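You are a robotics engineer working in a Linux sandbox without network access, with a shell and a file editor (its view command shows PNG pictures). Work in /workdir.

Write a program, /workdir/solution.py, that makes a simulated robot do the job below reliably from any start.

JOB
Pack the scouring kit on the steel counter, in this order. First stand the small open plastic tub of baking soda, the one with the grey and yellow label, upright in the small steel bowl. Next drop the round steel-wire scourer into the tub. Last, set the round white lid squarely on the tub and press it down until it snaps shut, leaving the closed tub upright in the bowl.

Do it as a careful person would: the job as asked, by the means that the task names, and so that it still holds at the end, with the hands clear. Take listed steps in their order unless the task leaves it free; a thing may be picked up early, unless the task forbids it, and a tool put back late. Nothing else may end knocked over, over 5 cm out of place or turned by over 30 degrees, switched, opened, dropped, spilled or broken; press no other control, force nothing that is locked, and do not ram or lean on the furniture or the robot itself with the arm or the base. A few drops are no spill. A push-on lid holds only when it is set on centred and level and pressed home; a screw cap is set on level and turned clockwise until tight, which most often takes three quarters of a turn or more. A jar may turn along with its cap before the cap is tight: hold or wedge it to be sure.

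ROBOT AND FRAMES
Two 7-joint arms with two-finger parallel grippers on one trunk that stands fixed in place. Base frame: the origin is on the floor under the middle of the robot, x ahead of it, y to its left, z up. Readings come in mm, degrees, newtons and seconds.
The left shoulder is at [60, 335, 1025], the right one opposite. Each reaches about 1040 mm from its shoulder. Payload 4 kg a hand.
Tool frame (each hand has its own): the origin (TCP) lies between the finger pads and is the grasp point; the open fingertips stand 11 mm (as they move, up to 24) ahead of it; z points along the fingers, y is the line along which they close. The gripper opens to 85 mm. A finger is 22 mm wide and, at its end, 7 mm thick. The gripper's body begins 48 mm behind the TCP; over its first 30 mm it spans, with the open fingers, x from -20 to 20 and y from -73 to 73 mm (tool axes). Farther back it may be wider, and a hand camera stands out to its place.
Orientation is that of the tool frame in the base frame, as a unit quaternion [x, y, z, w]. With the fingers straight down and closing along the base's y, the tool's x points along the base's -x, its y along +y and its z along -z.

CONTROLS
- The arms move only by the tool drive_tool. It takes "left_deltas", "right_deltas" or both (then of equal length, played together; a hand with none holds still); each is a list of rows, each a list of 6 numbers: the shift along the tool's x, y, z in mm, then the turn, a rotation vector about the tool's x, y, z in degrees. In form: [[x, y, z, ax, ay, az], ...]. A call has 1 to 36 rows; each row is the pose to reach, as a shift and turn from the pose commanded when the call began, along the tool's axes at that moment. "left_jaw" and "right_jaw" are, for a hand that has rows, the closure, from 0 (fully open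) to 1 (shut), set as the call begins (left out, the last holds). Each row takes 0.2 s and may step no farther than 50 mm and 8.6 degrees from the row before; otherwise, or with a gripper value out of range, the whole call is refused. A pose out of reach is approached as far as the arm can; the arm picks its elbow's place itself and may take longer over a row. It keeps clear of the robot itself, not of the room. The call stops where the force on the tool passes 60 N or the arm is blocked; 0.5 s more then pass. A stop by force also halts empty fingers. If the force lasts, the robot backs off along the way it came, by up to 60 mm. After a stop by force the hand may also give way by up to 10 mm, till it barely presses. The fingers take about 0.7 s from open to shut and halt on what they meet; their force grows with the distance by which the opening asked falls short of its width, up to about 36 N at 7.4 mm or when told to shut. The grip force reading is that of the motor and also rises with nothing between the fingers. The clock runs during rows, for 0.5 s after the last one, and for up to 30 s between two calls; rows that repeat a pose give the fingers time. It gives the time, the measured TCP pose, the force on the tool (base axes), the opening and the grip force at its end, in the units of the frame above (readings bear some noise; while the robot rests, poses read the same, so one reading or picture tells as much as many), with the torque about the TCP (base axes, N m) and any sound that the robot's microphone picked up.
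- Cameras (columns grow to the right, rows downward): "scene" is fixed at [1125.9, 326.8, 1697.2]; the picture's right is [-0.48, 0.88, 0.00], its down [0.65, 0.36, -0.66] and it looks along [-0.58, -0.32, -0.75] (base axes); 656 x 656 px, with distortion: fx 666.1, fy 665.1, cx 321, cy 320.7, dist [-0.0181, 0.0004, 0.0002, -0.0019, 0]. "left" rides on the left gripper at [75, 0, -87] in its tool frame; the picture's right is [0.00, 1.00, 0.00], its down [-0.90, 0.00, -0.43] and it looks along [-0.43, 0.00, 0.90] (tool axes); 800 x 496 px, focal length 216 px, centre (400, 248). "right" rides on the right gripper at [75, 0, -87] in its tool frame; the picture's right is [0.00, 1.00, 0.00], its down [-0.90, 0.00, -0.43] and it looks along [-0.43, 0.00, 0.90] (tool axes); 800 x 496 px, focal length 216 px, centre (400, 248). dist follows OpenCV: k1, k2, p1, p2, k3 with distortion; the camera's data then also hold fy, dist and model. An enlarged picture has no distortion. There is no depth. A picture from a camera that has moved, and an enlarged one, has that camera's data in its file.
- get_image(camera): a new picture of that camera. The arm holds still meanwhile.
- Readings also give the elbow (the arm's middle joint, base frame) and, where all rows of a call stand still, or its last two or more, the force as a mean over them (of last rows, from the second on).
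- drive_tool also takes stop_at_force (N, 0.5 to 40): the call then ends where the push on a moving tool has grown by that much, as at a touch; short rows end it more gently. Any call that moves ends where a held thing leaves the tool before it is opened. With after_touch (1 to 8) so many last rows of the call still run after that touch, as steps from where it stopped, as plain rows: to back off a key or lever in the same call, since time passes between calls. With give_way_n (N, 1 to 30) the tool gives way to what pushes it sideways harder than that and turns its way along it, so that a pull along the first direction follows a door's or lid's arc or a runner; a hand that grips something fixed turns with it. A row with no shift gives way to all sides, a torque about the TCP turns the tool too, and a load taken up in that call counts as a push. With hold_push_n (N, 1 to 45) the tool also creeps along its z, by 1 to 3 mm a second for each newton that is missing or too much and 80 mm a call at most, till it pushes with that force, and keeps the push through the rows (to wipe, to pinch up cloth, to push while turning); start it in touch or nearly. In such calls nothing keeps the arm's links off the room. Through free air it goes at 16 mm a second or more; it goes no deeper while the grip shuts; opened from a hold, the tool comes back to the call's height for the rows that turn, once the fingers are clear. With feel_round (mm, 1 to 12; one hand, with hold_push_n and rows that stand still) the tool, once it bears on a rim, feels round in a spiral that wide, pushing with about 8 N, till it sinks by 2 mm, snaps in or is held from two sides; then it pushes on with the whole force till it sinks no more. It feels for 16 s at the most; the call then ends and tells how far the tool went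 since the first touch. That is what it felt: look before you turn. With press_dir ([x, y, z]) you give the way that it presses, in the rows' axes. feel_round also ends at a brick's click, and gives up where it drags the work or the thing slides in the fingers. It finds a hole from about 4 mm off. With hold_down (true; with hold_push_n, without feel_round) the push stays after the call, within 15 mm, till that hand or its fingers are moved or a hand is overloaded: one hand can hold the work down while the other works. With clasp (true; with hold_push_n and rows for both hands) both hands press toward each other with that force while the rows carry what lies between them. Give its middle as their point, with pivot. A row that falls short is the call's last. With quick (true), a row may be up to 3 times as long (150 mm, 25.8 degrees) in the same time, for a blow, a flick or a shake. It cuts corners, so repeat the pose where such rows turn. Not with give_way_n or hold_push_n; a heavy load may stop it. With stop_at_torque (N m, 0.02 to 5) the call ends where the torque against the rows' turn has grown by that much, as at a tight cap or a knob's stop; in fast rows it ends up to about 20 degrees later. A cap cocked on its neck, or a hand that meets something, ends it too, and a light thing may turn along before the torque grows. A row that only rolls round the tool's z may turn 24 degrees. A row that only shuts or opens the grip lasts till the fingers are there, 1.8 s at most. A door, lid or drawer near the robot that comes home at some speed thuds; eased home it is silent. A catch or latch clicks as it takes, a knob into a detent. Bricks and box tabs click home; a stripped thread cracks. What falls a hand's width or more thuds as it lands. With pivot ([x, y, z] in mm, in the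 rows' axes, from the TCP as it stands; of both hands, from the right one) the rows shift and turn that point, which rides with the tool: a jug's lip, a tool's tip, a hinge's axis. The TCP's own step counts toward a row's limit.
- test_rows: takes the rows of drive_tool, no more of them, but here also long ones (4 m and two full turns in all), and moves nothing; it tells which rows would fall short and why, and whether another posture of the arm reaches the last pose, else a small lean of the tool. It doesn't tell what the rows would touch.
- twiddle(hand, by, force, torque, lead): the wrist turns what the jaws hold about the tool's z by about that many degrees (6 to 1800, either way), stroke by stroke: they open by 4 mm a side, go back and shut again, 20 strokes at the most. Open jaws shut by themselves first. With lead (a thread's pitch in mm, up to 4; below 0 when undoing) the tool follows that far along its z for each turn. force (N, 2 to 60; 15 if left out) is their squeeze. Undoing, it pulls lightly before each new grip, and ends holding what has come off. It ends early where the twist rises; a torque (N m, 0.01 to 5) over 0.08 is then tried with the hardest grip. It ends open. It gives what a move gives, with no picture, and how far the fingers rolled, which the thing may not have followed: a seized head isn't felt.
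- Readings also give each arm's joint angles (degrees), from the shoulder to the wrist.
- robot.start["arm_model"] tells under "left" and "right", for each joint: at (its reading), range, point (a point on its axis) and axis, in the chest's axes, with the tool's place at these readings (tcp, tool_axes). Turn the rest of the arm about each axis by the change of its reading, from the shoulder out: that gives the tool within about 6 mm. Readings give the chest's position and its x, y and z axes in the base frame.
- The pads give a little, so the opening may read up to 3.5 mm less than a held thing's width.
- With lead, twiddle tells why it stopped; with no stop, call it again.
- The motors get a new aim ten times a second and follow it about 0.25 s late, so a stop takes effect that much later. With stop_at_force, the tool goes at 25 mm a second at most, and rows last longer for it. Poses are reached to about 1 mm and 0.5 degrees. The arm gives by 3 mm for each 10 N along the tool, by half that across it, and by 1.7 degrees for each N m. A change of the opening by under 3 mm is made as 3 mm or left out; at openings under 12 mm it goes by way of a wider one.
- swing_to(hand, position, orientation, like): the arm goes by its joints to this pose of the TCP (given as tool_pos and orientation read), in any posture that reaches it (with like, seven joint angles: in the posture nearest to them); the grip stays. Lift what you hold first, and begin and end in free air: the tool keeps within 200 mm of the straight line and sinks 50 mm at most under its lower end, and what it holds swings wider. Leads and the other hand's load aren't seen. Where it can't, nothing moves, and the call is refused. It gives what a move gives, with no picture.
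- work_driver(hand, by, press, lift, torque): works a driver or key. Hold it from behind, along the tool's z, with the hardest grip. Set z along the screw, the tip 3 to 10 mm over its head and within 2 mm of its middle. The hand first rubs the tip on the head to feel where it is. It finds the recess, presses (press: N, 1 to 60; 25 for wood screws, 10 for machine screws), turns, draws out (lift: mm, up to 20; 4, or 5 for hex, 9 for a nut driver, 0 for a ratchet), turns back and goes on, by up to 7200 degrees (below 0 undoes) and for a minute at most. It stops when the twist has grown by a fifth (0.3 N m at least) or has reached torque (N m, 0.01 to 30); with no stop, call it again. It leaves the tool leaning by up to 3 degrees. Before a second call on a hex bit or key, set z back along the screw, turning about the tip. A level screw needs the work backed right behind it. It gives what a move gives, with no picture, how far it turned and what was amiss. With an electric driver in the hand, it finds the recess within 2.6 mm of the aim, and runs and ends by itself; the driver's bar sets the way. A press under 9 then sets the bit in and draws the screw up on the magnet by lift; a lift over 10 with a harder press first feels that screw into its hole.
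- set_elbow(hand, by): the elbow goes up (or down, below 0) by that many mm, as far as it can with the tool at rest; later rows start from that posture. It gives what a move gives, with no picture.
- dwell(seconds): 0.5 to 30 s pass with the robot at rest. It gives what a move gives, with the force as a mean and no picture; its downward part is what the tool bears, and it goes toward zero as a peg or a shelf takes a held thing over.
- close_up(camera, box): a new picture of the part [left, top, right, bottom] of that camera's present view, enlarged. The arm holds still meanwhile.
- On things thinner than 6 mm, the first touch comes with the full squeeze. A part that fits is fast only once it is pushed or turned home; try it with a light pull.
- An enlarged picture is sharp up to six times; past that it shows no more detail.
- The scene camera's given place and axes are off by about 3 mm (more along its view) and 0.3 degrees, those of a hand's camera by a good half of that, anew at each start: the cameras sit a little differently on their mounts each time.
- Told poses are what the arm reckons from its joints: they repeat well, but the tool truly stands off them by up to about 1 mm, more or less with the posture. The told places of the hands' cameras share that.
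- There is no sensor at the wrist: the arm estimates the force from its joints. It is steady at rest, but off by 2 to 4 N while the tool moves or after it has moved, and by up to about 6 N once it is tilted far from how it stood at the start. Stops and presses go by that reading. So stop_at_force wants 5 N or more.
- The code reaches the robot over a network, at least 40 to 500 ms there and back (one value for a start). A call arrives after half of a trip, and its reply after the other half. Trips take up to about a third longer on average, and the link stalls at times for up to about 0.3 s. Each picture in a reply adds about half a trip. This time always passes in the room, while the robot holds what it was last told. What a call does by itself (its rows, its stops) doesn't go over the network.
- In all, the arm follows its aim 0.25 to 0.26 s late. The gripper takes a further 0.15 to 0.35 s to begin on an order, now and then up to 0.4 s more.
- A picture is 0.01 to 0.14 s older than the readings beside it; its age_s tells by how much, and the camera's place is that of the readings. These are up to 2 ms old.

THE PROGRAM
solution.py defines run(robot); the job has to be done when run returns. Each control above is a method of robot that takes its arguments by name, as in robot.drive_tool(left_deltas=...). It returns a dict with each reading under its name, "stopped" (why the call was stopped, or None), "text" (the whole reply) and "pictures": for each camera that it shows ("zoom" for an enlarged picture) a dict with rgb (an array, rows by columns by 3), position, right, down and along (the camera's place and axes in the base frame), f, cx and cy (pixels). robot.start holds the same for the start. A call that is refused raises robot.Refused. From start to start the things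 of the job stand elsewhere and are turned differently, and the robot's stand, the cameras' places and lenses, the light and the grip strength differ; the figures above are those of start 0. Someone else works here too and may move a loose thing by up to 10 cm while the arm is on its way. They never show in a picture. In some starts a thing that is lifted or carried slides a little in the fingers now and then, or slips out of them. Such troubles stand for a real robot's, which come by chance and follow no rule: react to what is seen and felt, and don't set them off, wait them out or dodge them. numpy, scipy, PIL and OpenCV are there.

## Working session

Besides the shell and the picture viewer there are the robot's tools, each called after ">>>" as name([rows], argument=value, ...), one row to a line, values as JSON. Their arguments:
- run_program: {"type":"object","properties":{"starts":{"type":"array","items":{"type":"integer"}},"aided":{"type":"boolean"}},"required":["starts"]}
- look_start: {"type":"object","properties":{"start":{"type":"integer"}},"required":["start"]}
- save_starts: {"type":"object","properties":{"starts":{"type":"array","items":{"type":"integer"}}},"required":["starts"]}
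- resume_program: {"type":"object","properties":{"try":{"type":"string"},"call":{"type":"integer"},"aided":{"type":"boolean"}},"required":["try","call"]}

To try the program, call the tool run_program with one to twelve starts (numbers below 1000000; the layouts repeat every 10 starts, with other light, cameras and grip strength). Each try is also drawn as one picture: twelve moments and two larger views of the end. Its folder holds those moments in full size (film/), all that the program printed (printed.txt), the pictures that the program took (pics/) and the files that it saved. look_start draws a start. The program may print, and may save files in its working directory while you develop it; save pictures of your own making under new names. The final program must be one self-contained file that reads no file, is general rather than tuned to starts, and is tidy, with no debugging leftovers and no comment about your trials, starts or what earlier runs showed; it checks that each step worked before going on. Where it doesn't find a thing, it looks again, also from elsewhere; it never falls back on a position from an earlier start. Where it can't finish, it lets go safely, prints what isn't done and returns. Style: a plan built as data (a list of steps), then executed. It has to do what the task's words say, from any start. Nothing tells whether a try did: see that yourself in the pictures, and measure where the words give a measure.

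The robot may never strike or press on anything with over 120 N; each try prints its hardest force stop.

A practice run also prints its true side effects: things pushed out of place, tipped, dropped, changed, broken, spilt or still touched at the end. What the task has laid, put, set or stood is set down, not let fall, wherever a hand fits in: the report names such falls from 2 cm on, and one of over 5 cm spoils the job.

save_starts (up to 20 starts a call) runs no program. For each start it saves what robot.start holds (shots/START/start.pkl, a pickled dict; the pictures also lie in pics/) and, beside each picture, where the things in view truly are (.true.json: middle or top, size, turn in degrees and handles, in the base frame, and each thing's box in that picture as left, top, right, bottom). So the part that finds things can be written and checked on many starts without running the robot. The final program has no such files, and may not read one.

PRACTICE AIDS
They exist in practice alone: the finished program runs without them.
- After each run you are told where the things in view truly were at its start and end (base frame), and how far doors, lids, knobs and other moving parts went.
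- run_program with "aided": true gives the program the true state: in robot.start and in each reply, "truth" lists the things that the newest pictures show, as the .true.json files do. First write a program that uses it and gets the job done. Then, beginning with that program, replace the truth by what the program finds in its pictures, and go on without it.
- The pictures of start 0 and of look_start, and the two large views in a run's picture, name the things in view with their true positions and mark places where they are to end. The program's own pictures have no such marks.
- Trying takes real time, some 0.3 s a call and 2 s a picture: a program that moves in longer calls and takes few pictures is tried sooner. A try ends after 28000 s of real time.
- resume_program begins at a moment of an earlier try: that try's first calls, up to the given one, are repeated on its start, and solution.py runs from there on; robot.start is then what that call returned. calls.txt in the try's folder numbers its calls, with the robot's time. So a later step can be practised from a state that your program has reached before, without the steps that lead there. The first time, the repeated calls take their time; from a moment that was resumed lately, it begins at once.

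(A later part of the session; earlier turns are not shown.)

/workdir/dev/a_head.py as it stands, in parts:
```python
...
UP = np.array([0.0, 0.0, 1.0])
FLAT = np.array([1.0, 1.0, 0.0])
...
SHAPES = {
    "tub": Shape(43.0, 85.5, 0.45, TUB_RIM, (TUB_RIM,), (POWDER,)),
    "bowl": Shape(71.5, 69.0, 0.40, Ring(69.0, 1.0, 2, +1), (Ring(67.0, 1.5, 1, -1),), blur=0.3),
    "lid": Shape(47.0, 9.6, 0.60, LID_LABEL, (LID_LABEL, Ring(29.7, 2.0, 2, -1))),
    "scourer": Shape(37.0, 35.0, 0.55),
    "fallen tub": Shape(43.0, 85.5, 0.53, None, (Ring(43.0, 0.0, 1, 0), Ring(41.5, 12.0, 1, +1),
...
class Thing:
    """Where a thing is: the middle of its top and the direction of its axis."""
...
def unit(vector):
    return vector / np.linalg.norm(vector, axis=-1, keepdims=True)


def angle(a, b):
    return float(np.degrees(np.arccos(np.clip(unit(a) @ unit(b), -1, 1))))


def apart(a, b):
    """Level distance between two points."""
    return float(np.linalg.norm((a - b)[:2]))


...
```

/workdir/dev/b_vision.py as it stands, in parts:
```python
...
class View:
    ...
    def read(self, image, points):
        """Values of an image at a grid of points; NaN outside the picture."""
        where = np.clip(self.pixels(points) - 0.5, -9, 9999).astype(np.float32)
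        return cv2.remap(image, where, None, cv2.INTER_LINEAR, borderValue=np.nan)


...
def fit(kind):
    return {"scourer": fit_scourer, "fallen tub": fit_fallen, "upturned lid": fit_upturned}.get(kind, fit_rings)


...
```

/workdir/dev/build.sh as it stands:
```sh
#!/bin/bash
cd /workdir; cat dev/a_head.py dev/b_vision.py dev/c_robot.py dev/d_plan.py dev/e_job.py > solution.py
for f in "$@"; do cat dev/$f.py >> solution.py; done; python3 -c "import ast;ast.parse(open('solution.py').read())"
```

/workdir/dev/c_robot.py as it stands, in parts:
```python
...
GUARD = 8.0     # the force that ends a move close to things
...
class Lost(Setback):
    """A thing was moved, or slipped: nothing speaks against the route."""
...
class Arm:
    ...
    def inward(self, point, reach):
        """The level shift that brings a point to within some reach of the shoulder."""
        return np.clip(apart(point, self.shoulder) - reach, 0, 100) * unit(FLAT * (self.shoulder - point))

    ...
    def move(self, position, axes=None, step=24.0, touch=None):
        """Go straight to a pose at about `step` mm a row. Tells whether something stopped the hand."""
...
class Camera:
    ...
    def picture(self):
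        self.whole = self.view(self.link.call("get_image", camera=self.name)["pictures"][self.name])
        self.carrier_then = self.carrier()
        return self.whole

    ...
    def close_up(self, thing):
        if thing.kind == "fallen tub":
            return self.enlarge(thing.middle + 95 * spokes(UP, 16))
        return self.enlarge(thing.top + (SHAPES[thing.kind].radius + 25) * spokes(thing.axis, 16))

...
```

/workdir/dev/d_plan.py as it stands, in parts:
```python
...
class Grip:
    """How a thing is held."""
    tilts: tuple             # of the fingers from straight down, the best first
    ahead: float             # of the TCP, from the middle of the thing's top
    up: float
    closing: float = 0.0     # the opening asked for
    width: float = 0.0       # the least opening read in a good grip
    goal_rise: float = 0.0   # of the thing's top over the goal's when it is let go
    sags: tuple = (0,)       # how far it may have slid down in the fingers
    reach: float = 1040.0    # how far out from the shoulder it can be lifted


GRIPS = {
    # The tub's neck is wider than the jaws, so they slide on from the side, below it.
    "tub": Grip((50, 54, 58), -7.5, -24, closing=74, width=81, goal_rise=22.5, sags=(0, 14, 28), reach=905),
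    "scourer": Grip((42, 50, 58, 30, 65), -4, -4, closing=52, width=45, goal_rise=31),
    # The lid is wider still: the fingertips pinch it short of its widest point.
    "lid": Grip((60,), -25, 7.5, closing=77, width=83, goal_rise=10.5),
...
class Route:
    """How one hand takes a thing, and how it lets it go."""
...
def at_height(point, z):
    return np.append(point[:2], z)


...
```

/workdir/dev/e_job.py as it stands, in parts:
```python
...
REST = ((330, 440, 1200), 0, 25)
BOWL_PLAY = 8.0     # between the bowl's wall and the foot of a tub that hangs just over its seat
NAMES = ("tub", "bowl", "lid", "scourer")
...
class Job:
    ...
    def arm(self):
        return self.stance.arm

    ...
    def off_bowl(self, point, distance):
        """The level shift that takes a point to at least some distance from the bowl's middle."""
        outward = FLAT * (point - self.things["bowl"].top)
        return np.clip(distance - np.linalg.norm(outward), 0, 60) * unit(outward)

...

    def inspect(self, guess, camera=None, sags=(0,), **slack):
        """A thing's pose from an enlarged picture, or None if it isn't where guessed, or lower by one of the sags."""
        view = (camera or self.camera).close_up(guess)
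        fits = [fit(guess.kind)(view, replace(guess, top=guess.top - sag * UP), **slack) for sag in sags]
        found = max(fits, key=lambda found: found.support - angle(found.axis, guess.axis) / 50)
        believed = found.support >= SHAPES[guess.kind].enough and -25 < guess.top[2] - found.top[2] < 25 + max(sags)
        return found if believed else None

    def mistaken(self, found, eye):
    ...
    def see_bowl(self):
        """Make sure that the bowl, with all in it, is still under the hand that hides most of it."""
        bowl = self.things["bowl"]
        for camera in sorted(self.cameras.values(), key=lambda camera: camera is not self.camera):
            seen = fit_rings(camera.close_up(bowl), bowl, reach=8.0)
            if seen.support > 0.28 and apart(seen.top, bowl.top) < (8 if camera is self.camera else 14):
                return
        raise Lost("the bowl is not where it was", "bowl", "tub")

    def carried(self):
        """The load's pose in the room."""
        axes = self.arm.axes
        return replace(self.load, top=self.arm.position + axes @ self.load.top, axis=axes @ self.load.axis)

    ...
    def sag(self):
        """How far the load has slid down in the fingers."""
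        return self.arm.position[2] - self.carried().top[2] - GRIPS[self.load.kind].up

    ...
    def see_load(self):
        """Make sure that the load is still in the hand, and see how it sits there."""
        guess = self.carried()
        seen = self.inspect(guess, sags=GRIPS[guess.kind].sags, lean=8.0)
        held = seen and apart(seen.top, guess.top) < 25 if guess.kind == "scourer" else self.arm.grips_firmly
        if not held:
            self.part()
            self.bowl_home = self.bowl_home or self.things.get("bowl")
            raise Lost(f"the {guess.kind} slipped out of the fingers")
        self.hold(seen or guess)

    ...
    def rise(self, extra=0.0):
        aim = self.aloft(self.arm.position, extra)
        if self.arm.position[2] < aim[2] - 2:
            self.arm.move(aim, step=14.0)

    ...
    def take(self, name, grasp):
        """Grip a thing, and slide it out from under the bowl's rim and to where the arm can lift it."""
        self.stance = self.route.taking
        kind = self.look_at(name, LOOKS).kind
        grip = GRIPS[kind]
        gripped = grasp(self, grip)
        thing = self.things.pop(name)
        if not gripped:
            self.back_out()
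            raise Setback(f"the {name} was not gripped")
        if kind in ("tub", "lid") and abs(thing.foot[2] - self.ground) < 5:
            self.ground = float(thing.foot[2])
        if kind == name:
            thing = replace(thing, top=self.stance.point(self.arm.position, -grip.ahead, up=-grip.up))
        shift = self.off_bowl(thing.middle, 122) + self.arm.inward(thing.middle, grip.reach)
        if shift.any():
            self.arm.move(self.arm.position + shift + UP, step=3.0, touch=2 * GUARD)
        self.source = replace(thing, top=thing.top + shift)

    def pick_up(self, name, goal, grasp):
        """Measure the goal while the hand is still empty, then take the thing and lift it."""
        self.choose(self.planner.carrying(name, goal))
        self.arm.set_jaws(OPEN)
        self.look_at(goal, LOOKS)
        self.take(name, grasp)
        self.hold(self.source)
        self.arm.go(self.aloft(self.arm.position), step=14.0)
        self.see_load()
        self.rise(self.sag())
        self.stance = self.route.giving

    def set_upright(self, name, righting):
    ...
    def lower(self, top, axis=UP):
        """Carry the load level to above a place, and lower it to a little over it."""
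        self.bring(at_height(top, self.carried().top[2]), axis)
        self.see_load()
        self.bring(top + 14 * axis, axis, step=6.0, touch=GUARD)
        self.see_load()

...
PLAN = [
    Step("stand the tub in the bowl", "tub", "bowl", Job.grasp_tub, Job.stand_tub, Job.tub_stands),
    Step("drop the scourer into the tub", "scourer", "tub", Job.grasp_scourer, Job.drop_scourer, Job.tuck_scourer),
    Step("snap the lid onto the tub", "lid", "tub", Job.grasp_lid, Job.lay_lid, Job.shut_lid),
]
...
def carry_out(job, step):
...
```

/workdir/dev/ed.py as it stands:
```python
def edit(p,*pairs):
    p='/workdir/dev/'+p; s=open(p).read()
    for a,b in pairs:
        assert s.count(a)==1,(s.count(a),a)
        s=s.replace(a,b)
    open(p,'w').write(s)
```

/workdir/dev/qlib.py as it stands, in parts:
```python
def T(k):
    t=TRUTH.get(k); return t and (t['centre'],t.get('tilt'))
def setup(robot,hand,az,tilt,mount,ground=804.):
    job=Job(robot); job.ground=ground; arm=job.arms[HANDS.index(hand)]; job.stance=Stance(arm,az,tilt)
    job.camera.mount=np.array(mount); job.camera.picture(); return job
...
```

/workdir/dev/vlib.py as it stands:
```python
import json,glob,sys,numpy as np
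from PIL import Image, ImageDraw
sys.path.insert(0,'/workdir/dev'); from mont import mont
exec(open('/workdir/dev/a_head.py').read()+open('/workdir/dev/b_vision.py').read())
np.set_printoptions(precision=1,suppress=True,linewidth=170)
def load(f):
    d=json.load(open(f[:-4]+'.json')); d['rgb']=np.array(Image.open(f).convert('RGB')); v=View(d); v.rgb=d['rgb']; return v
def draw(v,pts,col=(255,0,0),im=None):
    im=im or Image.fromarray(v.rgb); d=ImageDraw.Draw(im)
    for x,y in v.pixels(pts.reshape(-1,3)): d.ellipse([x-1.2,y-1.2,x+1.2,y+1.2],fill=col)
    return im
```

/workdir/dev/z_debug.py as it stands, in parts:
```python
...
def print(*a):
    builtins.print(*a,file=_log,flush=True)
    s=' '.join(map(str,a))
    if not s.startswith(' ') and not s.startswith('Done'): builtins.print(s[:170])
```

```bash
cd /workdir/dev && cat b_vision.py
```

```text
# --------------------------------------------------------------------------- pictures

SPOKES = 120     # directions in which a ring is looked for


class View:
    """A picture with its camera; reads brightness and colour at points of the room."""

    def __init__(self, picture):
        self.eye = np.array(picture["position"], float)
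        self.axes = np.array([picture["right"], picture["down"], picture["along"]], float)
        self.focal = np.array([picture["f"], picture.get("fy", picture["f"])], float)
        self.middle = np.array([picture["cx"], picture["cy"]], float)
        self.dist = picture.get("dist", np.zeros(5))
        logs = np.log(picture["rgb"].astype(np.float32) + 12)
        self.size = np.array(logs.shape[1::-1])
        self.bright = logs.mean(axis=2)
        self.tan = (logs[..., 0] + logs[..., 1]) / 2 - logs[..., 2] - abs(logs[..., 0] - logs[..., 1])

    def pixels(self, points):
        local = (points - self.eye) @ self.axes.T
        x, y = np.moveaxis(local[..., :2] / np.maximum(local[..., 2:], 1.0), -1, 0)
        k1, k2, p1, p2, _ = self.dist
        r2 = np.minimum(x * x + y * y, 4.0)
        radial = 1 + k1 * r2 + k2 * r2 * r2
        bent = np.stack([x * radial + 2 * p1 * x * y + p2 * (r2 + 2 * x * x),
                         y * radial + 2 * p2 * x * y + p1 * (r2 + 2 * y * y)], axis=-1)
        return bent * self.focal + self.middle

    def grain(self, point):
        """The width that a pixel has at a point."""
        return max((point - self.eye) @ self.axes[2], 1.0) / self.focal[0]

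    def meet(self, sights, point, normal):
        """Where sight lines meet a plane."""
        return self.eye + sights * ((point - self.eye) @ normal / (sights @ normal))[..., None]

    def read(self, image, points):
        """Values of an image at a grid of points; NaN outside the picture."""
        where = np.clip(self.pixels(points) - 0.5, -9, 9999).astype(np.float32)
        return cv2.remap(image, where, None, cv2.INTER_LINEAR, borderValue=np.nan)


def level_grid(xs, ys, z):
    return np.stack(np.broadcast_arrays(xs[:, None], ys[None, :], z), axis=-1)


def blurred(image, width):
    return cv2.GaussianBlur(image, (0, 0), width)


def filtered(image, kernel):
    return cv2.filter2D(image.astype(np.float32), -1, (kernel / np.abs(kernel).sum()).astype(np.float32))


def polar(radius, cell):
    """Distance and direction of each cell of a square kernel."""
    steps = np.arange(-int(radius / cell) - 3, int(radius / cell) + 4) * cell
    x, y = np.meshgrid(steps, steps, indexing="ij")
    return np.hypot(x, y), np.arctan2(y, x)


def circle_map(image, radius, cell, bright_inside):
    """For each cell, how well the image's edges follow a circle round it (1 at best)."""
    image = blurred(image, 0.7)
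    slope = np.nan_to_num(np.gradient(image, axis=0) + 1j * np.gradient(image, axis=1))
    slope /= np.hypot(abs(slope), 0.015)
    r, phi = polar(radius, cell)
    band = np.exp(-0.5 * ((r - radius) / (0.6 * cell)) ** 2)
    slope, phi = (-slope, phi) if bright_inside else (slope ** 2, 2 * phi)
    return 2 / np.pi * (filtered(slope.real, band * np.cos(phi)) + filtered(slope.imag, band * np.sin(phi)))


def likeness(view, kind, xs, ys, ground):
    """For each place of a grid, how much the view looks as if the thing stood there."""
    shape, cell = SHAPES[kind], xs[1] - xs[0]
    if kind in ("scourer", "fallen tub"):
        image = view.read(view.bright, level_grid(xs, ys, ground + 0.55 * shape.height))
        r, _ = polar(shape.radius + 20, cell)
        rough = np.minimum(np.nan_to_num(np.hypot(*np.gradient(image))), 0.2) / 0.2
        inner = filtered(rough, (r > 12) & (r < shape.radius - 3))
        if kind == "fallen tub":
            return inner
        outer = filtered(rough, (r > shape.radius + 8) & (r < shape.radius + 20))
        return 0.6 * (inner - outer) + 0.5 * circle_map(-image, shape.radius, cell, True)
    ring = shape.outline
    grid = level_grid(xs, ys, ground + shape.height - ring.drop)
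    image = view.read(view.bright, grid)
    score = circle_map(image * ring.sign, ring.radius, cell, ring.order == 1)
    if kind == "tub":
        r, _ = polar(shape.radius, cell)
        tan = np.nan_to_num(view.read(view.tan, grid)) > np.median(view.tan) + 0.15
        score *= 0.4 + np.minimum(3 * filtered(tan, r < shape.radius - 3), 0.6)
    return score


def novelty(now, before, kind, xs, ys, ground):
    """For each place of a grid, the share of a thing's outline in which a fixed camera's view has changed."""
    shape = SHAPES[kind]
    grid = level_grid(xs, ys, ground + shape.height / 2)
    changed = abs(np.nan_to_num(now.read(now.bright, grid) - before.read(before.bright, grid))) > 0.12
    return filtered(changed, polar(shape.radius, xs[1] - xs[0])[0] < shape.radius)


def candidates(views, kind, ground, before=None, cell=2.5, count=4):
    """The likeliest places of a thing, best first; rather where the last view differs from the one `before`."""
    xs, ys = np.arange(250, 1150, cell), np.arange(-750, 750, cell)
    maps = [cv2.dilate(likeness(view, kind, xs, ys, ground), np.ones((3, 3))) for view in views]
    score = blurred(np.sum(np.maximum(maps, 0) ** 2, axis=0), 1.0)
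    if before:
        score *= 0.05 + novelty(views[-1], before, kind, xs, ys, ground) ** 2
    found = []
    for _ in range(count):
        i, j = np.unravel_index(score.argmax(), score.shape)
        found.append(replace(resting(kind, np.array([xs[i], ys[j], ground])), support=score[i, j]))
        score[np.hypot(xs[:, None] - xs[i], ys[None, :] - ys[j]) < (40 if before else 25)] = 0
    return found


def counter_height(views):
    """Roughly, the height at which the round things line up best in all views."""
    def agreement(z):
        return sum(candidates(views, kind, z, cell=4.0, count=1)[0].support for kind in ("tub", "bowl", "lid"))
    return max(np.arange(690.0, 931.0, 12.0), key=agreement)


def through_mouth(view, thing, sights):
    """Which sight lines pass in through a thing's open top."""
    passes = view.meet(sights, thing.top, thing.axis)
    return np.linalg.norm(passes - thing.top, axis=-1) < SHAPES[thing.kind].radius - 4


def trace(view, thing, ring, reach):
    """Sight lines to the points of a ring that show within `reach` of where it is expected."""
    centre = thing.top - ring.drop * thing.axis
    step = max(0.6 * view.grain(centre), 0.1)
    half = int((1.5 * reach + 2 + 3 * ring.width) / step)
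    offsets = np.arange(-half, half + 1) * step
    fine = spokes(thing.axis, 5 * SPOKES)
    points = centre + (ring.radius + offsets)[None, :, None] * fine[:, None, :]
    profiles = view.read(getattr(view, ring.shade), points).reshape(SPOKES, 5, -1).mean(axis=1)
    width = max(1.8, max(min(reach / 4, 1.2), ring.width) / step)
    response = np.nan_to_num(gaussian_filter1d(profiles, width, order=ring.order, mode="nearest"))
    response = np.maximum(-ring.sign * response * width ** ring.order, 0)
    floor = 0.004 + 2 * np.percentile(response, 60, axis=1, keepdims=True)
    votes = response / (response + 2 * floor)

    shifts = np.linspace(-reach, reach, 2 * int(min(reach / (width * step), 14)) + 3)
    trials = np.array(list(product(shifts, shifts, shifts[abs(shifts) <= reach / 3])))
    phi = (np.arange(SPOKES) + 0.4) * 2 * np.pi / SPOKES
    paths = trials @ np.array([np.cos(phi), np.sin(phi), np.ones(SPOKES)]) / step + len(offsets) // 2
    paths = np.clip(np.round(paths).astype(int), 1, len(offsets) - 2)
    rows = np.arange(SPOKES)
    path = paths[votes[rows, paths].sum(axis=1).argmax()]

    near = abs(np.arange(len(offsets)) - path[:, None]) <= 1.2 * width + (shifts[1] - shifts[0]) / step / 2
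    peak = np.clip((response * near).argmax(axis=1), 1, len(offsets) - 2)
    before, at, after = (response[rows, peak + k] for k in (-1, 0, 1))
    good = (at > floor[:, 0]) & (at > before) & (at >= after)
    radii = ring.radius + offsets[peak] + step * (after - before) / np.maximum(2 * (2 * at - before - after), 1e-9)
    sights = centre + radii[:, None] * fine[2::5] - view.eye
    return sights[good & through_mouth(view, thing, sights)] if ring in SHAPES[thing.kind].inner else sights[good]


def fit_rings(view, guess, reach=12.0, lean=0.05):
    """Refine a round thing's pose, whose place may be off by `reach` and its axis by `lean`."""
    shape = SHAPES[guess.kind]
    start = np.append(guess.top, guess.axis[:2] / guess.axis[2])
    slack = np.array([10.0, np.radians(lean), np.radians(lean)])

    def posed(pose):
        return Thing(guess.kind, pose[:3].copy(), unit(np.append(pose[3:], 1.0)))

    def misses(pose, traces):
        thing, parts = posed(pose), []
        for ring, sights in traces:
            centre = thing.top - ring.drop * thing.axis
            parts.append(np.linalg.norm(view.meet(sights, centre, thing.axis) - centre, axis=1) - ring.radius)
        return np.concatenate(parts) / (shape.blur + 0.5 * view.grain(guess.top))

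    def softened(pose, traces):
        miss = misses(pose, traces)
        return np.concatenate([miss / np.sqrt(1 + miss * miss / 2), (pose[2:] - start[2:]) / slack])

    def settled(pose):
        for span, rings in ((reach, shape.rings[:1]), (2.5, shape.rings[:1] + shape.inner),
                            (1.0, shape.rings + shape.inner)):
            traces = [(ring, trace(view, posed(pose), ring, span + ring.drop * slack[1])) for ring in rings]
            pose = least_squares(softened, pose, x_scale=[1, 1, 1, 0.02, 0.02], args=(traces,)).x
        hits = sum(np.sum(abs(misses(pose, [(ring, sights)])) < 1.5) * (0.3 if ring in shape.inner else 1.0)
                   for ring, sights in traces)
        return replace(posed(pose), support=float(hits / (SPOKES * len(shape.rings))))

    fits = []
    for nearer in (0.0, 0.05, -0.05):
        fits.append(settled(start + np.append(nearer * (view.eye - guess.top), [0, 0])))
        if fits[-1].support > 0.9:
            break
    return max(fits, key=lambda fit: fit.support)


def bare_powder(view, tub):
    """The share of the powder's surface in sight that nothing covers."""
    radii = np.arange(3.0, POWDER.radius - 2)
    points = tub.top - POWDER.drop * tub.axis + radii[:, None, None] * spokes(tub.axis, SPOKES)
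    tan = view.read(blurred(view.tan, 1.5), points) > np.median(view.tan) + 0.12
    weights = radii[:, None] * through_mouth(view, tub, points - view.eye)
    return float((tan * weights).sum() / max(weights.sum(), 1.0))


def fit_scourer(view, guess, **_):
    """Centre a guess on the patch of tangled fine lines; support is how much of the scourer that fills."""
    shape, cell = SHAPES["scourer"], 0.5
    span = np.arange(-75, 75.1, cell)
    grid = level_grid(guess.top[0] + span, guess.top[1] + span, guess.top[2] - 0.45 * shape.height)
    image = np.log(np.exp(view.read(view.bright, grid)) + 40)
    detail = np.nan_to_num(blurred(image, 0.9) - blurred(image, 2.2))
    slope = np.gradient(detail, axis=0) + 1j * np.gradient(detail, axis=1)
    way = slope**2 / (abs(slope) + 1e-6)
    tangle = blurred(abs(slope), 4) - np.hypot(blurred(way.real, 4), blurred(way.imag, 4))
    wiry = np.clip((tangle - 0.005) / 0.004, 0, 1)
    r, _ = polar(shape.radius + 14, cell)
    score = (filtered(wiry, (r > 12) & (r < shape.radius))
             - 0.7 * filtered(wiry, (r > shape.radius + 4) & (r < shape.radius + 14)))
    i, j = np.unravel_index(blurred(score, 6).argmax(), score.shape)
    return Thing("scourer", np.append(grid[i, j, :2], guess.top[2]), support=float(score[i, j]))


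def fallen_edges(view, tub):
    """Points on a fallen tub's edges in sight, the way across each edge, and to which side it gets brighter."""
    rings, sight, edges = SHAPES[tub.kind].rings, view.eye - tub.middle, []
    for ring, outward in zip(rings, (1, 0, 0, -1)):
        for spoke in spokes(tub.axis, 48):
            point = tub.top - ring.drop * tub.axis + ring.radius * spoke
            if unit(view.eye - point) @ spoke > 0.15 or outward * (view.eye - point) @ tub.axis > 0:
                edges.append((point, np.cross(spoke, tub.axis), ring.sign))
    towards = sight - sight @ tub.axis * tub.axis
    graze = min(rings[1].radius / np.linalg.norm(towards), 1.0)
    for side, share in product((1, -1), np.linspace(0, 1, 18)):
        spoke = graze * unit(towards) + side * np.sqrt(1 - graze**2) * np.cross(tub.axis, unit(towards))
        radius, drop = (np.interp(share, [0, 1], [getattr(r, key) for r in rings[1:3]]) for key in ("radius", "drop"))
        edges.append((tub.top - drop * tub.axis + radius * spoke, tub.axis, 0))
    return (np.array(column) for column in zip(*edges))


def fit_fallen(view, guess, **_):
    """Try places and headings round a guess for a tub on its side; support is how well its edges show."""
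    middle, azimuth, reach, turn = guess.middle, 0.0, 33.0, 180.0
    for cell in (3.0, 1.0, 0.4):
        width = max(0.5 * cell + 0.3, 1.0 * view.grain(middle)) / view.grain(middle)
        down, right = np.gradient(blurred(view.bright, width) * width)
        span = np.arange(-reach, reach + cell / 2, cell)
        shifts, fits = level_grid(span, span, 0.0).reshape(-1, 3), []
        for trial in azimuth + np.arange(-turn, turn + cell, 2 * cell):
            points, ways, signs = fallen_edges(view, fallen_tub(middle, trial))
            across = 1j * unit(view.pixels(points + ways) - view.pixels(points)) @ [1, 1j]
            grid = points + shifts[:, None]
            slope = np.nan_to_num(view.read(right, grid) + 1j * view.read(down, grid)) / across
            slope /= np.hypot(abs(slope), 0.012)
            scores = np.where(signs, signs * slope.real, (slope * slope).real).mean(axis=1)
            fits.append((scores.max(), trial, middle + shifts[scores.argmax()]))
        support, azimuth, middle = max(fits, key=lambda fit: fit[0])
        reach, turn = 1.2 * cell, 2 * cell
    return replace(fallen_tub(middle, azimuth), support=float(support))


def fit_upturned(view, guess, **_):
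    """The faint rim tells its distance poorly, so the lid is taken to lie at the height guessed."""
    lid = fit_rings(view, guess)
    return replace(lid, top=view.meet(lid.top - view.eye, guess.top, UP))


def fit(kind):
    return {"scourer": fit_scourer, "fallen tub": fit_fallen, "upturned lid": fit_upturned}.get(kind, fit_rings)


def pad_edges():
    """Points (tool frame) on the edges of the open finger pads, and on which side each is brighter."""
    runs = (((-11.0, 42.5, -20.0), (-11.0, 42.5, 5.0), -1),     # lower edge
            ((-6.0, 42.5, 11.0), (7.0, 42.5, 11.0), -1),        # tip
            ((11.0, 44.0, -20.0), (11.0, 44.0, 5.0), +1))       # where the rubber meets the metal
    points = np.concatenate([np.linspace(start, end, 12) for start, end, _ in runs])
    signs = np.repeat([sign for *_, sign in runs], 12)
    return np.concatenate([points, points * [1, -1, 1]]), np.concatenate([signs, -signs])


def find_mount(view, position, axes):
    """From the open pads, where a hand camera truly sits (tool frame), and how well the pads showed."""
    points, signs = pad_edges()
    shift = np.zeros(3)
    for reach, steps, width in ((9.0, 19, 4.0), (1.5, 13, 2.0), (0.4, 9, 1.5)):
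        slope = np.gradient(blurred(view.bright, width), axis=1) * width
        trials = shift + np.array(list(product(np.linspace(-reach, reach, steps), repeat=3)))
        rise = signs * np.nan_to_num(view.read(slope, position + (points - trials[:, None]) @ axes.T))
        scores = (rise / (abs(rise) + 0.08)).mean(axis=1)
        shift = trials[scores.argmax()]
    return (view.eye - position) @ axes + shift, scores.max()
```

```bash
cd /workdir/dev && cat z_debug.py qlib.py q9.py q8.py k.py k0.py k2.py ed.py; ls ../runs | tail -20
```

```text
# ---------------- dev only
np.set_printoptions(precision=1, suppress=True, linewidth=170)
_N = {'baking soda tub': 'tub', 'small steel bowl': 'bowl', 'steel scourer': 'scourer', 'lid': 'lid'}
_N0=dict(_N)
TRUTH = {}; _N['tub/cap']='lid'; _n = [0]; _last=[None]
_call = Link.call
def _dcall(self, control, **a):
    r = _call(self, control, **a); _n[0] += 1
    for t in r.get('truth') or []:
        if t['name'] in _N: TRUTH[_N[t['name']]] = t
    if control == 'drive_tool' and (r.get('stopped') or r.get('heard') or 'hold_push_n' in a):
        h = 'left' if 'left_deltas' in a else 'right'
        print(f'   [{_n[0]}] stop', r[h + '_tool_pos'], 'F', r[h + '_contact_force'], 'w', r[h + '_grip_width'], r[h + '_grip_force'], str(r.get('stopped')).split('hand): ')[-1][:200 if 'hold_push_n' in a else 40], r.get('heard') or '')
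    return r
Link.call = _dcall
def _tr(kind):
    t = TRUTH.get(kind.split()[-1])
    return None if not t else (np.array(t['centre'], float), t.get('tilt'), t.get('top_z'))
def _rep(fit):
    def w(view, guess, **s):
        f = fit(view, guess, **s); t = _tr(guess.kind); mid = (f.top + f.foot) / 2
        print(f'   [{_n[0]}] see {guess.kind} {f.support:.2f}', mid, 'lean', np.degrees(f.axis[:2]) if f.lean<45 else round(bearing(f.axis)), *(('err', mid - t[0], 'tilt', t[1], t[2] or '') if t else ()))
        return f
    return w
fit_rings=_rep(fit_rings); fit_scourer=_rep(fit_scourer); fit_fallen=_rep(fit_fallen)
def _wrap(name, after):
    fn = getattr(Job, name)
    def w(self, *a, **k):
        r = fn(self, *a, **k); after(self, *a); return r
    setattr(Job, name, w)
def _st(self, *a): r=self.route; print(f' [{_n[0]}] route', r.taking.arm.hand, np.array([r.taking.azimuth, r.taking.tilt, r.taking.roll]), np.array([r.giving.azimuth, r.giving.tilt, r.giving.roll]), 'cost', round(r.cost,1), 'ground', round(self.ground, 1))
_wrap('choose', _st)
_cf=Arm.can_follow
def _dcf(self,p):
    r=_cf(self,p)
    if not r: print('unreachable',self.hand,self.link.readings['text'][:120])
    return r
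Arm.can_follow=_dcf
_sb=Job.see_bowl
def _dsb(self): print('   see_bowl'); _sb(self)
Job.see_bowl=_dsb
_wrap('see_load', lambda s: print('     load', s.load.top @ s.arm.axes.T @ np.array([heading(s.stance.azimuth), s.stance.axes[:,1], UP]).T, 'w', s.arm.width, 'gf', s.link.readings[s.arm.hand + '_grip_force']))

_wrap('square_lid', lambda s,l,t: print('squared: off',l.top-t.top,'tilt',np.degrees(l.axis-t.axis)[:2]))
_wrap('press_lid', lambda s,l,f: print(' pressed' if f==36 else 'pressed',f,'tip off',s.arm.position+s.arm.axes@SHUT_TIP-l.top))
_cj=Job.close_jaws
def _dcj(s,g):
    s.arm.set_jaws(g.closing); w=s.arm.width; print(' ' if w>=g.width else 'pinch',w,s.link.readings[s.arm.hand+'_grip_force'],TRUTH.get('lid',{}).get('yaw'),s.stance.azimuth); return _cj(s,g)
Job.close_jaws=_dcj
_wrap('let_go', lambda s: print('     let go w',s.arm.width))
_cal=Camera.calibrate
def _dcal(self): _cal(self); print('   mount',self.name,self.mount,round(float(self.mount_score),2))
Camera.calibrate=_dcal
_bp=bare_powder
def bare_powder(v,t):
    r=_bp(v,t); print('   bare',round(r,2),TRUTH.get('scourer',{}).get('centre'),TRUTH.get('scourer',{}).get('top_z')); return r
_fin=Job.finish
def _dfin(self):
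    _fin(self); self.cameras['scene'].picture(); print('END snap',self.link.heard('snap'),*[(k,TRUTH[k]['centre'],TRUTH[k].get('tilt')) for k in ('tub','bowl','lid') if k in TRUTH])
Job.finish=_dfin
_su=Job.set_upright
def _dsu(self,name,*a):
    _su(self,name,*a); self.cameras['scene'].picture(); print('righted',TRUTH[name]['centre'],TRUTH[name].get('tilt'))
Job.set_upright=_dsu
_rec=Job.recover
def _drec(self,s):
    r=_rec(self,s); self.cameras['scene'].picture()
    if 'slipped' in str(r): print(f'[{_n[0]}] after slip',self.parting,*[(k,TRUTH[k]['centre'],TRUTH[k].get('tilt')) for k in str(r).split()[1:2] if k in TRUTH])
    return r
Job.recover=_drec
import builtins
_log=open('log.txt','w')
def print(*a):
    builtins.print(*a,file=_log,flush=True)
    s=' '.join(map(str,a))
    if not s.startswith(' ') and not s.startswith('Done'): builtins.print(s[:170])
def T(k):
    t=TRUTH.get(k); return t and (t['centre'],t.get('tilt'))
def setup(robot,hand,az,tilt,mount,ground=804.):
    job=Job(robot); job.ground=ground; arm=job.arms[HANDS.index(hand)]; job.stance=Stance(arm,az,tilt)
    job.camera.mount=np.array(mount); job.camera.picture(); return job
def state(job,tag):
    r=job.link.readings; h=job.arm.hand
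    print(tag,job.arm.position,'F',r[h+'_contact_force'],'w',job.arm.width,r[h+'_grip_force'],job.link.sounds[-1:],'|',str(r.get('stopped'))[-60:])
def rel(job,tag,lid,tub):
    if not lid: print(tag,'unseen',T('lid')); return
    B=np.array([heading(job.stance.azimuth),job.stance.axes[:,1],UP])
    print(tag,'off',B@(lid.top-tub.top),'tilt',np.degrees(B@(lid.axis-tub.axis))[:2],'sup',round(lid.support,2),T('lid'),T('tub'),T('bowl'))
def run(robot):
    job=setup(robot,'left',-11.25,50,[74.4,-0.3,-83.5],803.3); arm=job.arm
    job.cameras['scene'].picture(); job.cameras['right'].picture()
    job.things={'bowl':Thing('bowl',np.array([817.8,227.8,873.2]))}; job.bowl_home=Thing('bowl',np.array([808,171,873.2]))
    job.route=Route(0,job.stance,job.stance,[])
    job.source=Thing('tub',np.array([730,53,889.])); job.hold(Thing('tub',job.stance.point(arm.position,7.5,up=24)))
    job.see_load(); print('sag',job.sag()); job.rise(job.sag())
    job.stand_tub(); job.cameras['scene'].picture(); print('after',T('tub'),T('bowl'),job.things['bowl'].top)
    print(job.has_landed('bowl',Job.tub_stands),T('tub'),T('bowl'))
def _survey(self):
    self.ground=804.
    for arm in self.arms: arm.set_jaws(OPEN)
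    for arm in self.arms:
        if arm.position[2]<1000: arm.move(at_height(arm.position,1020.))
    self.overview(LOOKOUTS[0])
    for h in HANDS: self.cameras[h].calibrate()
    import json; from PIL import Image
    d=json.load(open(REF+'.json')); d['rgb']=np.array(Image.open(REF+'.png').convert('RGB')); self.untouched=View(d)
    for n in (('bowl','scourer','lid','tub') if SKIP==0 else ('bowl','tub')): self.find(n)
    del PLAN[:0]
Job.survey=_survey
_run=run
TRIES=4
def run(robot):
    del PLAN[:SKIP]; del PLAN[1:]
    _run(robot)
REF='/workdir/runs/026_start27/pics/007_scene'
SKIP=0
SKIP=2
def edit(p,*pairs):
    p='/workdir/dev/'+p; s=open(p).read()
    for a,b in pairs:
        assert s.count(a)==1,(s.count(a),a)
        s=s.replace(a,b)
    open(p,'w').write(s)
039_start37
040_start37
041_start27
042_start27
043_start27
044_start27
045_start27
046_start27
046_start29
046_start42
046_start43
046_start44
046_start45
046_start46
046_start47
046_start48
046_start49
046_start50
046_start51
047_start42
```

```bash
cd /workdir && cat runs/047_start42/log.txt | cut -c1-190; cat dev/t19.py; grep -h "load" runs/046_start*/log.txt | awk '{print}' | cut -c1-80 | sort -k5 -n | awk 'NR%6==0' | head -40
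```

```text
   [4] see tub 0.35 [735.   51.8 945.9] lean [-4.8 10.5] err [ 3.  -1.2 23.9] tilt 5 
   [4] see tub 0.94 [730.8  53.3 923.1] lean [-3.4  0. ] err [-1.2  0.3  1.1] tilt 5 
   [4] see tub 1.00 [731.8  53.6 921. ] lean [-2.4 -0.6] err [-0.2  0.6 -1. ] tilt 5 
     load [ 6.6 -0.6 -4.8] w 84.5 gf 37.3
sag 28.843077046195845
   [7] see tub 1.06 [818.1 228.1 950.3] lean [-3.4 -1.6] err [ 1.1  1.1 -0.7] tilt 2 
   [7] see tub 1.06 [817.8 228.  949.2] lean [-0.4 -0.8] err [ 0.8  1.  -1.8] tilt 2 
   [7] see tub 0.95 [820.4 227.4 912.8] lean [-2.6  0.4] err [  3.4   0.4 -38.2] tilt 2 
     load [ 6.2 -0.1 -4.9] w 84.5 gf 37.0
   [9] see tub 1.15 [818.  227.7 867.5] lean [-1.8 -0.1] err [ 1.   0.7 -0.5] tilt 2 
   [9] see tub 1.15 [817.9 227.7 867.5] lean [-1.8 -0.1] err [ 0.9  0.7 -0.5] tilt 2 
   [9] see tub 0.94 [819.  225.9 830.2] lean [-0.3  2.4] err [  2.   -1.1 -37.8] tilt 2 
     load [ 5.   0.2 -4. ] w 84.5 gf 37.3
   see_bowl
   [10] see bowl 0.70 [818.6 227.5 837.9] lean [-0.  0.] err [ 0.6  1.5 -1.1] tilt 0 
   [14] stop [803.8, 172.5, 906.2] F [-2.5, -3.3, -2.2] w 84.5 37.3 the force on the tool changed by as much 
     let go w 85.3
after ([808.0, 183.0, 853.0], 7) ([808.0, 185.0, 839.0], 0) [808.9 170.5 873.2]
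   [24] see tub 1.15 [808.  184.6 852.2] lean [ 2.2 -6.2] err [-0.   1.6 -0.8] tilt 7 
   [26] see bowl 1.00 [807.3 185.3 838.6] lean [0. 0.] err [-0.7  0.3 -0.4] tilt 0 
False ([808.0, 183.0, 853.0], 7) ([808.0, 185.0, 839.0], 0)
exec(open('/workdir/dev/vlib.py').read())
for f,g in (('runs/046_start42/pics/154_zoom.png',(731,53,993)),('runs/046_start42/pics/156_zoom.png',(818,228,993)),('runs/046_start48/pics/043_zoom.png',(710,-169,993)),('runs/046_start43/pics/043_zoom.png',(654,-219,993)),('runs/046_start44/pics/043_zoom.png',(693,85,993)),('runs/046_start49/pics/043_zoom.png',(731,-91,993))):
    try: v=load(f)
    except Exception as e: print(e); continue
    o=[]
    for s in (0,14,28):
        t=fit_rings(v,Thing('tub',np.array(g,float)-s*UP),lean=8.); o.append(f'{t.support:.2f} {t.middle} {t.lean:.1f}')
    print(f[9:16],*o,sep=' | ')
     load [25.1 -0.2 -7.4] w 85.2 gf 19.3
     load [25.4 -0.1 -7.5] w 85.2 gf 27.6
     load [25.7  0.  -8.4] w 84.7 gf 24.6
     load [25.7 -0.  -8.4] w 84.7 gf 25.0
     load [25.8 -0.1 -7.2] w 85.2 gf 22.5
     load [4.7 1.7 4. ] w 53.6 gf 3.4
     load [6.5 2.6 4. ] w 53.6 gf 5.3
     load [ 7.3  0.3 11.1] w 85.2 gf 38.7
     load [ 8.5 -0.4 23.3] w 82.8 gf 23.5
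     load [ 7.8 -0.2 23.5] w 83.6 gf 18.3
     load [ 6.8  0.1 23.7] w 83.5 gf 22.7
     load [ 6.7  0.4 23.9] w 83.2 gf 22.4
     load [ 7.   0.1 24.1] w 84.5 gf 37.0
     load [ 7.1  0.3 24.1] w 84.5 gf 36.7
     load [ 7.1  0.3 24.1] w 84.5 gf 37.3
     load [ 7.9 -0.  24.5] w 83.1 gf 28.0
```

```bash
cd /workdir/dev
python3 - <<'E'
exec(open('/workdir/dev/ed.py').read())
edit('e_job.py',
('''    def inspect(self, guess, camera=None, sags=(0,), **slack):
        """A thing's pose from an enlarged picture, or None if it isn't where guessed, or lower by one of the sags."""
        view = (camera or self.camera).close_up(guess)
        fits = [fit(guess.kind)(view, replace(guess, top=guess.top - sag * UP), **slack) for sag in sags]
        found = max(fits, key=lambda found: found.support - angle(found.axis, guess.axis) / 50)
        believed = found.support >= SHAPES[guess.kind].enough and -25 < guess.top[2] - found.top[2] < 25 + max(sags)
        return found if believed else None
''','''    def inspect(self, guess, camera=None, sag=0.0, **slack):
        """A thing's pose from an enlarged picture; None if it isn't about where guessed, or up to `sag` lower."""
        view = (camera or self.camera).close_up(guess)
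        fits = [fit(guess.kind)(view, replace(guess, top=guess.top - drop * UP), **slack)
                for drop in np.arange(0, max(sag, 1), 14)]
        believed = [found for found in fits if found.support >= SHAPES[guess.kind].enough
                    and -25 < guess.top[2] - found.top[2] < max(sag, 25)]
        return max(believed, key=lambda found: found.support - angle(found.axis, guess.axis) / 50, default=None)
'''),
('seen = self.inspect(guess, sags=GRIPS[guess.kind].sags, lean=8.0)','seen = self.inspect(guess, sag=GRIPS[guess.kind].sag - self.sag(), lean=8.0)'),
('''        shift = self.off_bowl(thing.middle, 122) + self.arm.inward(thing.middle, grip.reach)
        if shift.any():
''','''        shift = self.arm.inward(thing.middle, grip.reach)
        if apart(thing.middle, self.things["bowl"].top) > SHAPES["bowl"].radius:
            shift += self.off_bowl(thing.middle, 122)
        if shift.any():
'''),
('''        bowl = self.things["bowl"]
        if self.bowl_home and apart(self.bowl_home.top, bowl.top) > 25:
            way = FLAT * (self.bowl_home.top - bowl.top)
            self.arm.move(self.arm.position + way + BOWL_PLAY * unit(way), step=3.0, touch=2 * GUARD)
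            self.arm.move(self.arm.position - BOWL_PLAY * unit(way), step=3.0)
            self.things["bowl"] = replace(bowl, top=at_height(self.carried().top, bowl.top[2]))
''','''        home, self.bowl_home = self.bowl_home, None
        way = FLAT * ((home or self.things["bowl"]).top - self.things["bowl"].top)
        if np.linalg.norm(way) > 30:
            self.arm.move(self.arm.position + way + BOWL_PLAY * unit(way), step=3.0, touch=2 * GUARD)
            self.arm.move(self.arm.position - BOWL_PLAY * unit(way), step=3.0)
            raise Lost("the bowl had to be slid back to its place", "bowl")
'''),
('BOWL_PLAY = 8.0 ','BOWL_PLAY = 14.0'),
)
edit('d_plan.py',
("    sags: tuple = (0,)       # how far it may have slid down in the fingers","    sag: float = 0.0         # how far it can slide down in the fingers and still be held"),
("sags=(0, 14, 28), ","sag=34, "),
)
E
grep -n "def rise" -A6 e_job.py; grep -n "def recover" -A16 e_job.py
```

```text
173:    def rise(self, extra=0.0):
174-        aim = self.aloft(self.arm.position, extra)
175-        if self.arm.position[2] < aim[2] - 2:
176-            self.arm.move(aim, step=14.0)
177-
178-    def park(self, pose):
179-        """Take both empty hands to a pose and its mirror image, the one at work first."""
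478:    def recover(self, setback):
479-        """Get clear after a setback, and forget what no longer holds."""
480-        if self.stance:
481-            self.rise()
482-        try:
483-            if self.load:
484-                self.see_load()
485-        except Lost as slip:
486-            setback = slip
487-        for name in setback.names:
488-            self.things.pop(name, None)
489-        self.misses += not isinstance(setback, Lost)
490-        return setback
491-
492-    def finish(self):
493-        self.put_back()
494-        self.park(REST)
```

```bash
cd /workdir/dev && python3 - <<'E'
exec(open('/workdir/dev/ed.py').read())
edit('e_job.py',
('''        home, self.bowl_home = self.bowl_home, None
        way = FLAT * ((home or self.things["bowl"]).top - self.things["bowl"].top)
        if np.linalg.norm(way) > 30:
            self.arm.move(self.arm.position + way + BOWL_PLAY * unit(way), step=3.0, touch=2 * GUARD)
            self.arm.move(self.arm.position - BOWL_PLAY * unit(way), step=3.0)
            raise Lost("the bowl had to be slid back to its place", "bowl")
''','''        bowl = self.things["bowl"]
        if self.bowl_home and apart(self.bowl_home.top, bowl.top) > 30:
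            way = FLAT * (self.bowl_home.top - bowl.top)
            self.arm.move(self.arm.position + way + BOWL_PLAY * unit(way), step=3.0, touch=2 * GUARD)
            self.arm.move(self.arm.position - BOWL_PLAY * unit(way), step=3.0)
            self.things["bowl"] = replace(bowl, top=at_height(self.carried().top, bowl.top[2]))
'''),
('BOWL_PLAY = 14.0','BOWL_PLAY = 9.0 '),
('''            self.stance = self.route.taking
            place = self.source.top''','''            self.rise(self.sag())
            self.stance = self.route.taking
            place = self.source.top'''),
)
E
cat > q11.py <<'E'
def run(robot):
    job=setup(robot,'left',-11.25,50,[74.4,-0.3,-83.5],803.3); arm=job.arm
    job.untouched=job.cameras['scene'].picture(); job.cameras['right'].picture()
    job.things={'bowl':Thing('bowl',np.array([807.3,185.3,873.2])),'scourer':Thing('scourer',np.array([540,-329,839.])),'lid':Thing('lid',np.array([539,300,813.6]))}
    job.route=Route(0,job.stance,job.stance,[]); job.parting=np.array([800,172,880.])
    carry_out(job,PLAN[0]); job.cameras['scene'].picture(); print('after',T('tub'),T('bowl'))
E
./build.sh z_debug qlib q11; tail -5 ../runs/047_start42/calls.txt
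```

```text
152 234.0 s drive_tool
153 235.8 s drive_tool
154 235.9 s close_up
155 236.9 s drive_tool
156 236.9 s close_up
```

>>> resume_program(try="047_start42", call=156, aided=true)

```text
start 42: the program ran to its end; ended at 310 s after 77 calls; force stops 0; side effects: none; picture: runs/048_start42/film.png
truly, at the start (base frame, mm): baking soda tub middle [797.0, -9.0, 847.0], turned -98.0 degrees; small steel bowl middle [808.0, 171.0, 839.0], turned 39.0 degrees; steel scourer middle [540.0, -329.0, 822.0], turned 13.0 degrees; lid middle [539.0, 300.0, 809.0], turned -90.0 degrees
truly, at the end (base frame, mm): baking soda tub middle [800.0, 174.0, 853.0], turned -111.0 degrees; small steel bowl middle [800.0, 174.0, 839.0], turned 45.0 degrees; steel scourer middle [540.0, -329.0, 822.0], turned 13.0 degrees; lid middle [539.0, 300.0, 809.0], turned -90.0 degrees
[32] after slip [801.6 175.1 969.1] ('tub', [805.0, 177.0, 853.0], 4)
Trying again to stand the tub in the bowl: the tub slipped out of the fingers.
after ([800.0, 174.0, 853.0], 1) ([800.0, 174.0, 839.0], 0)
```

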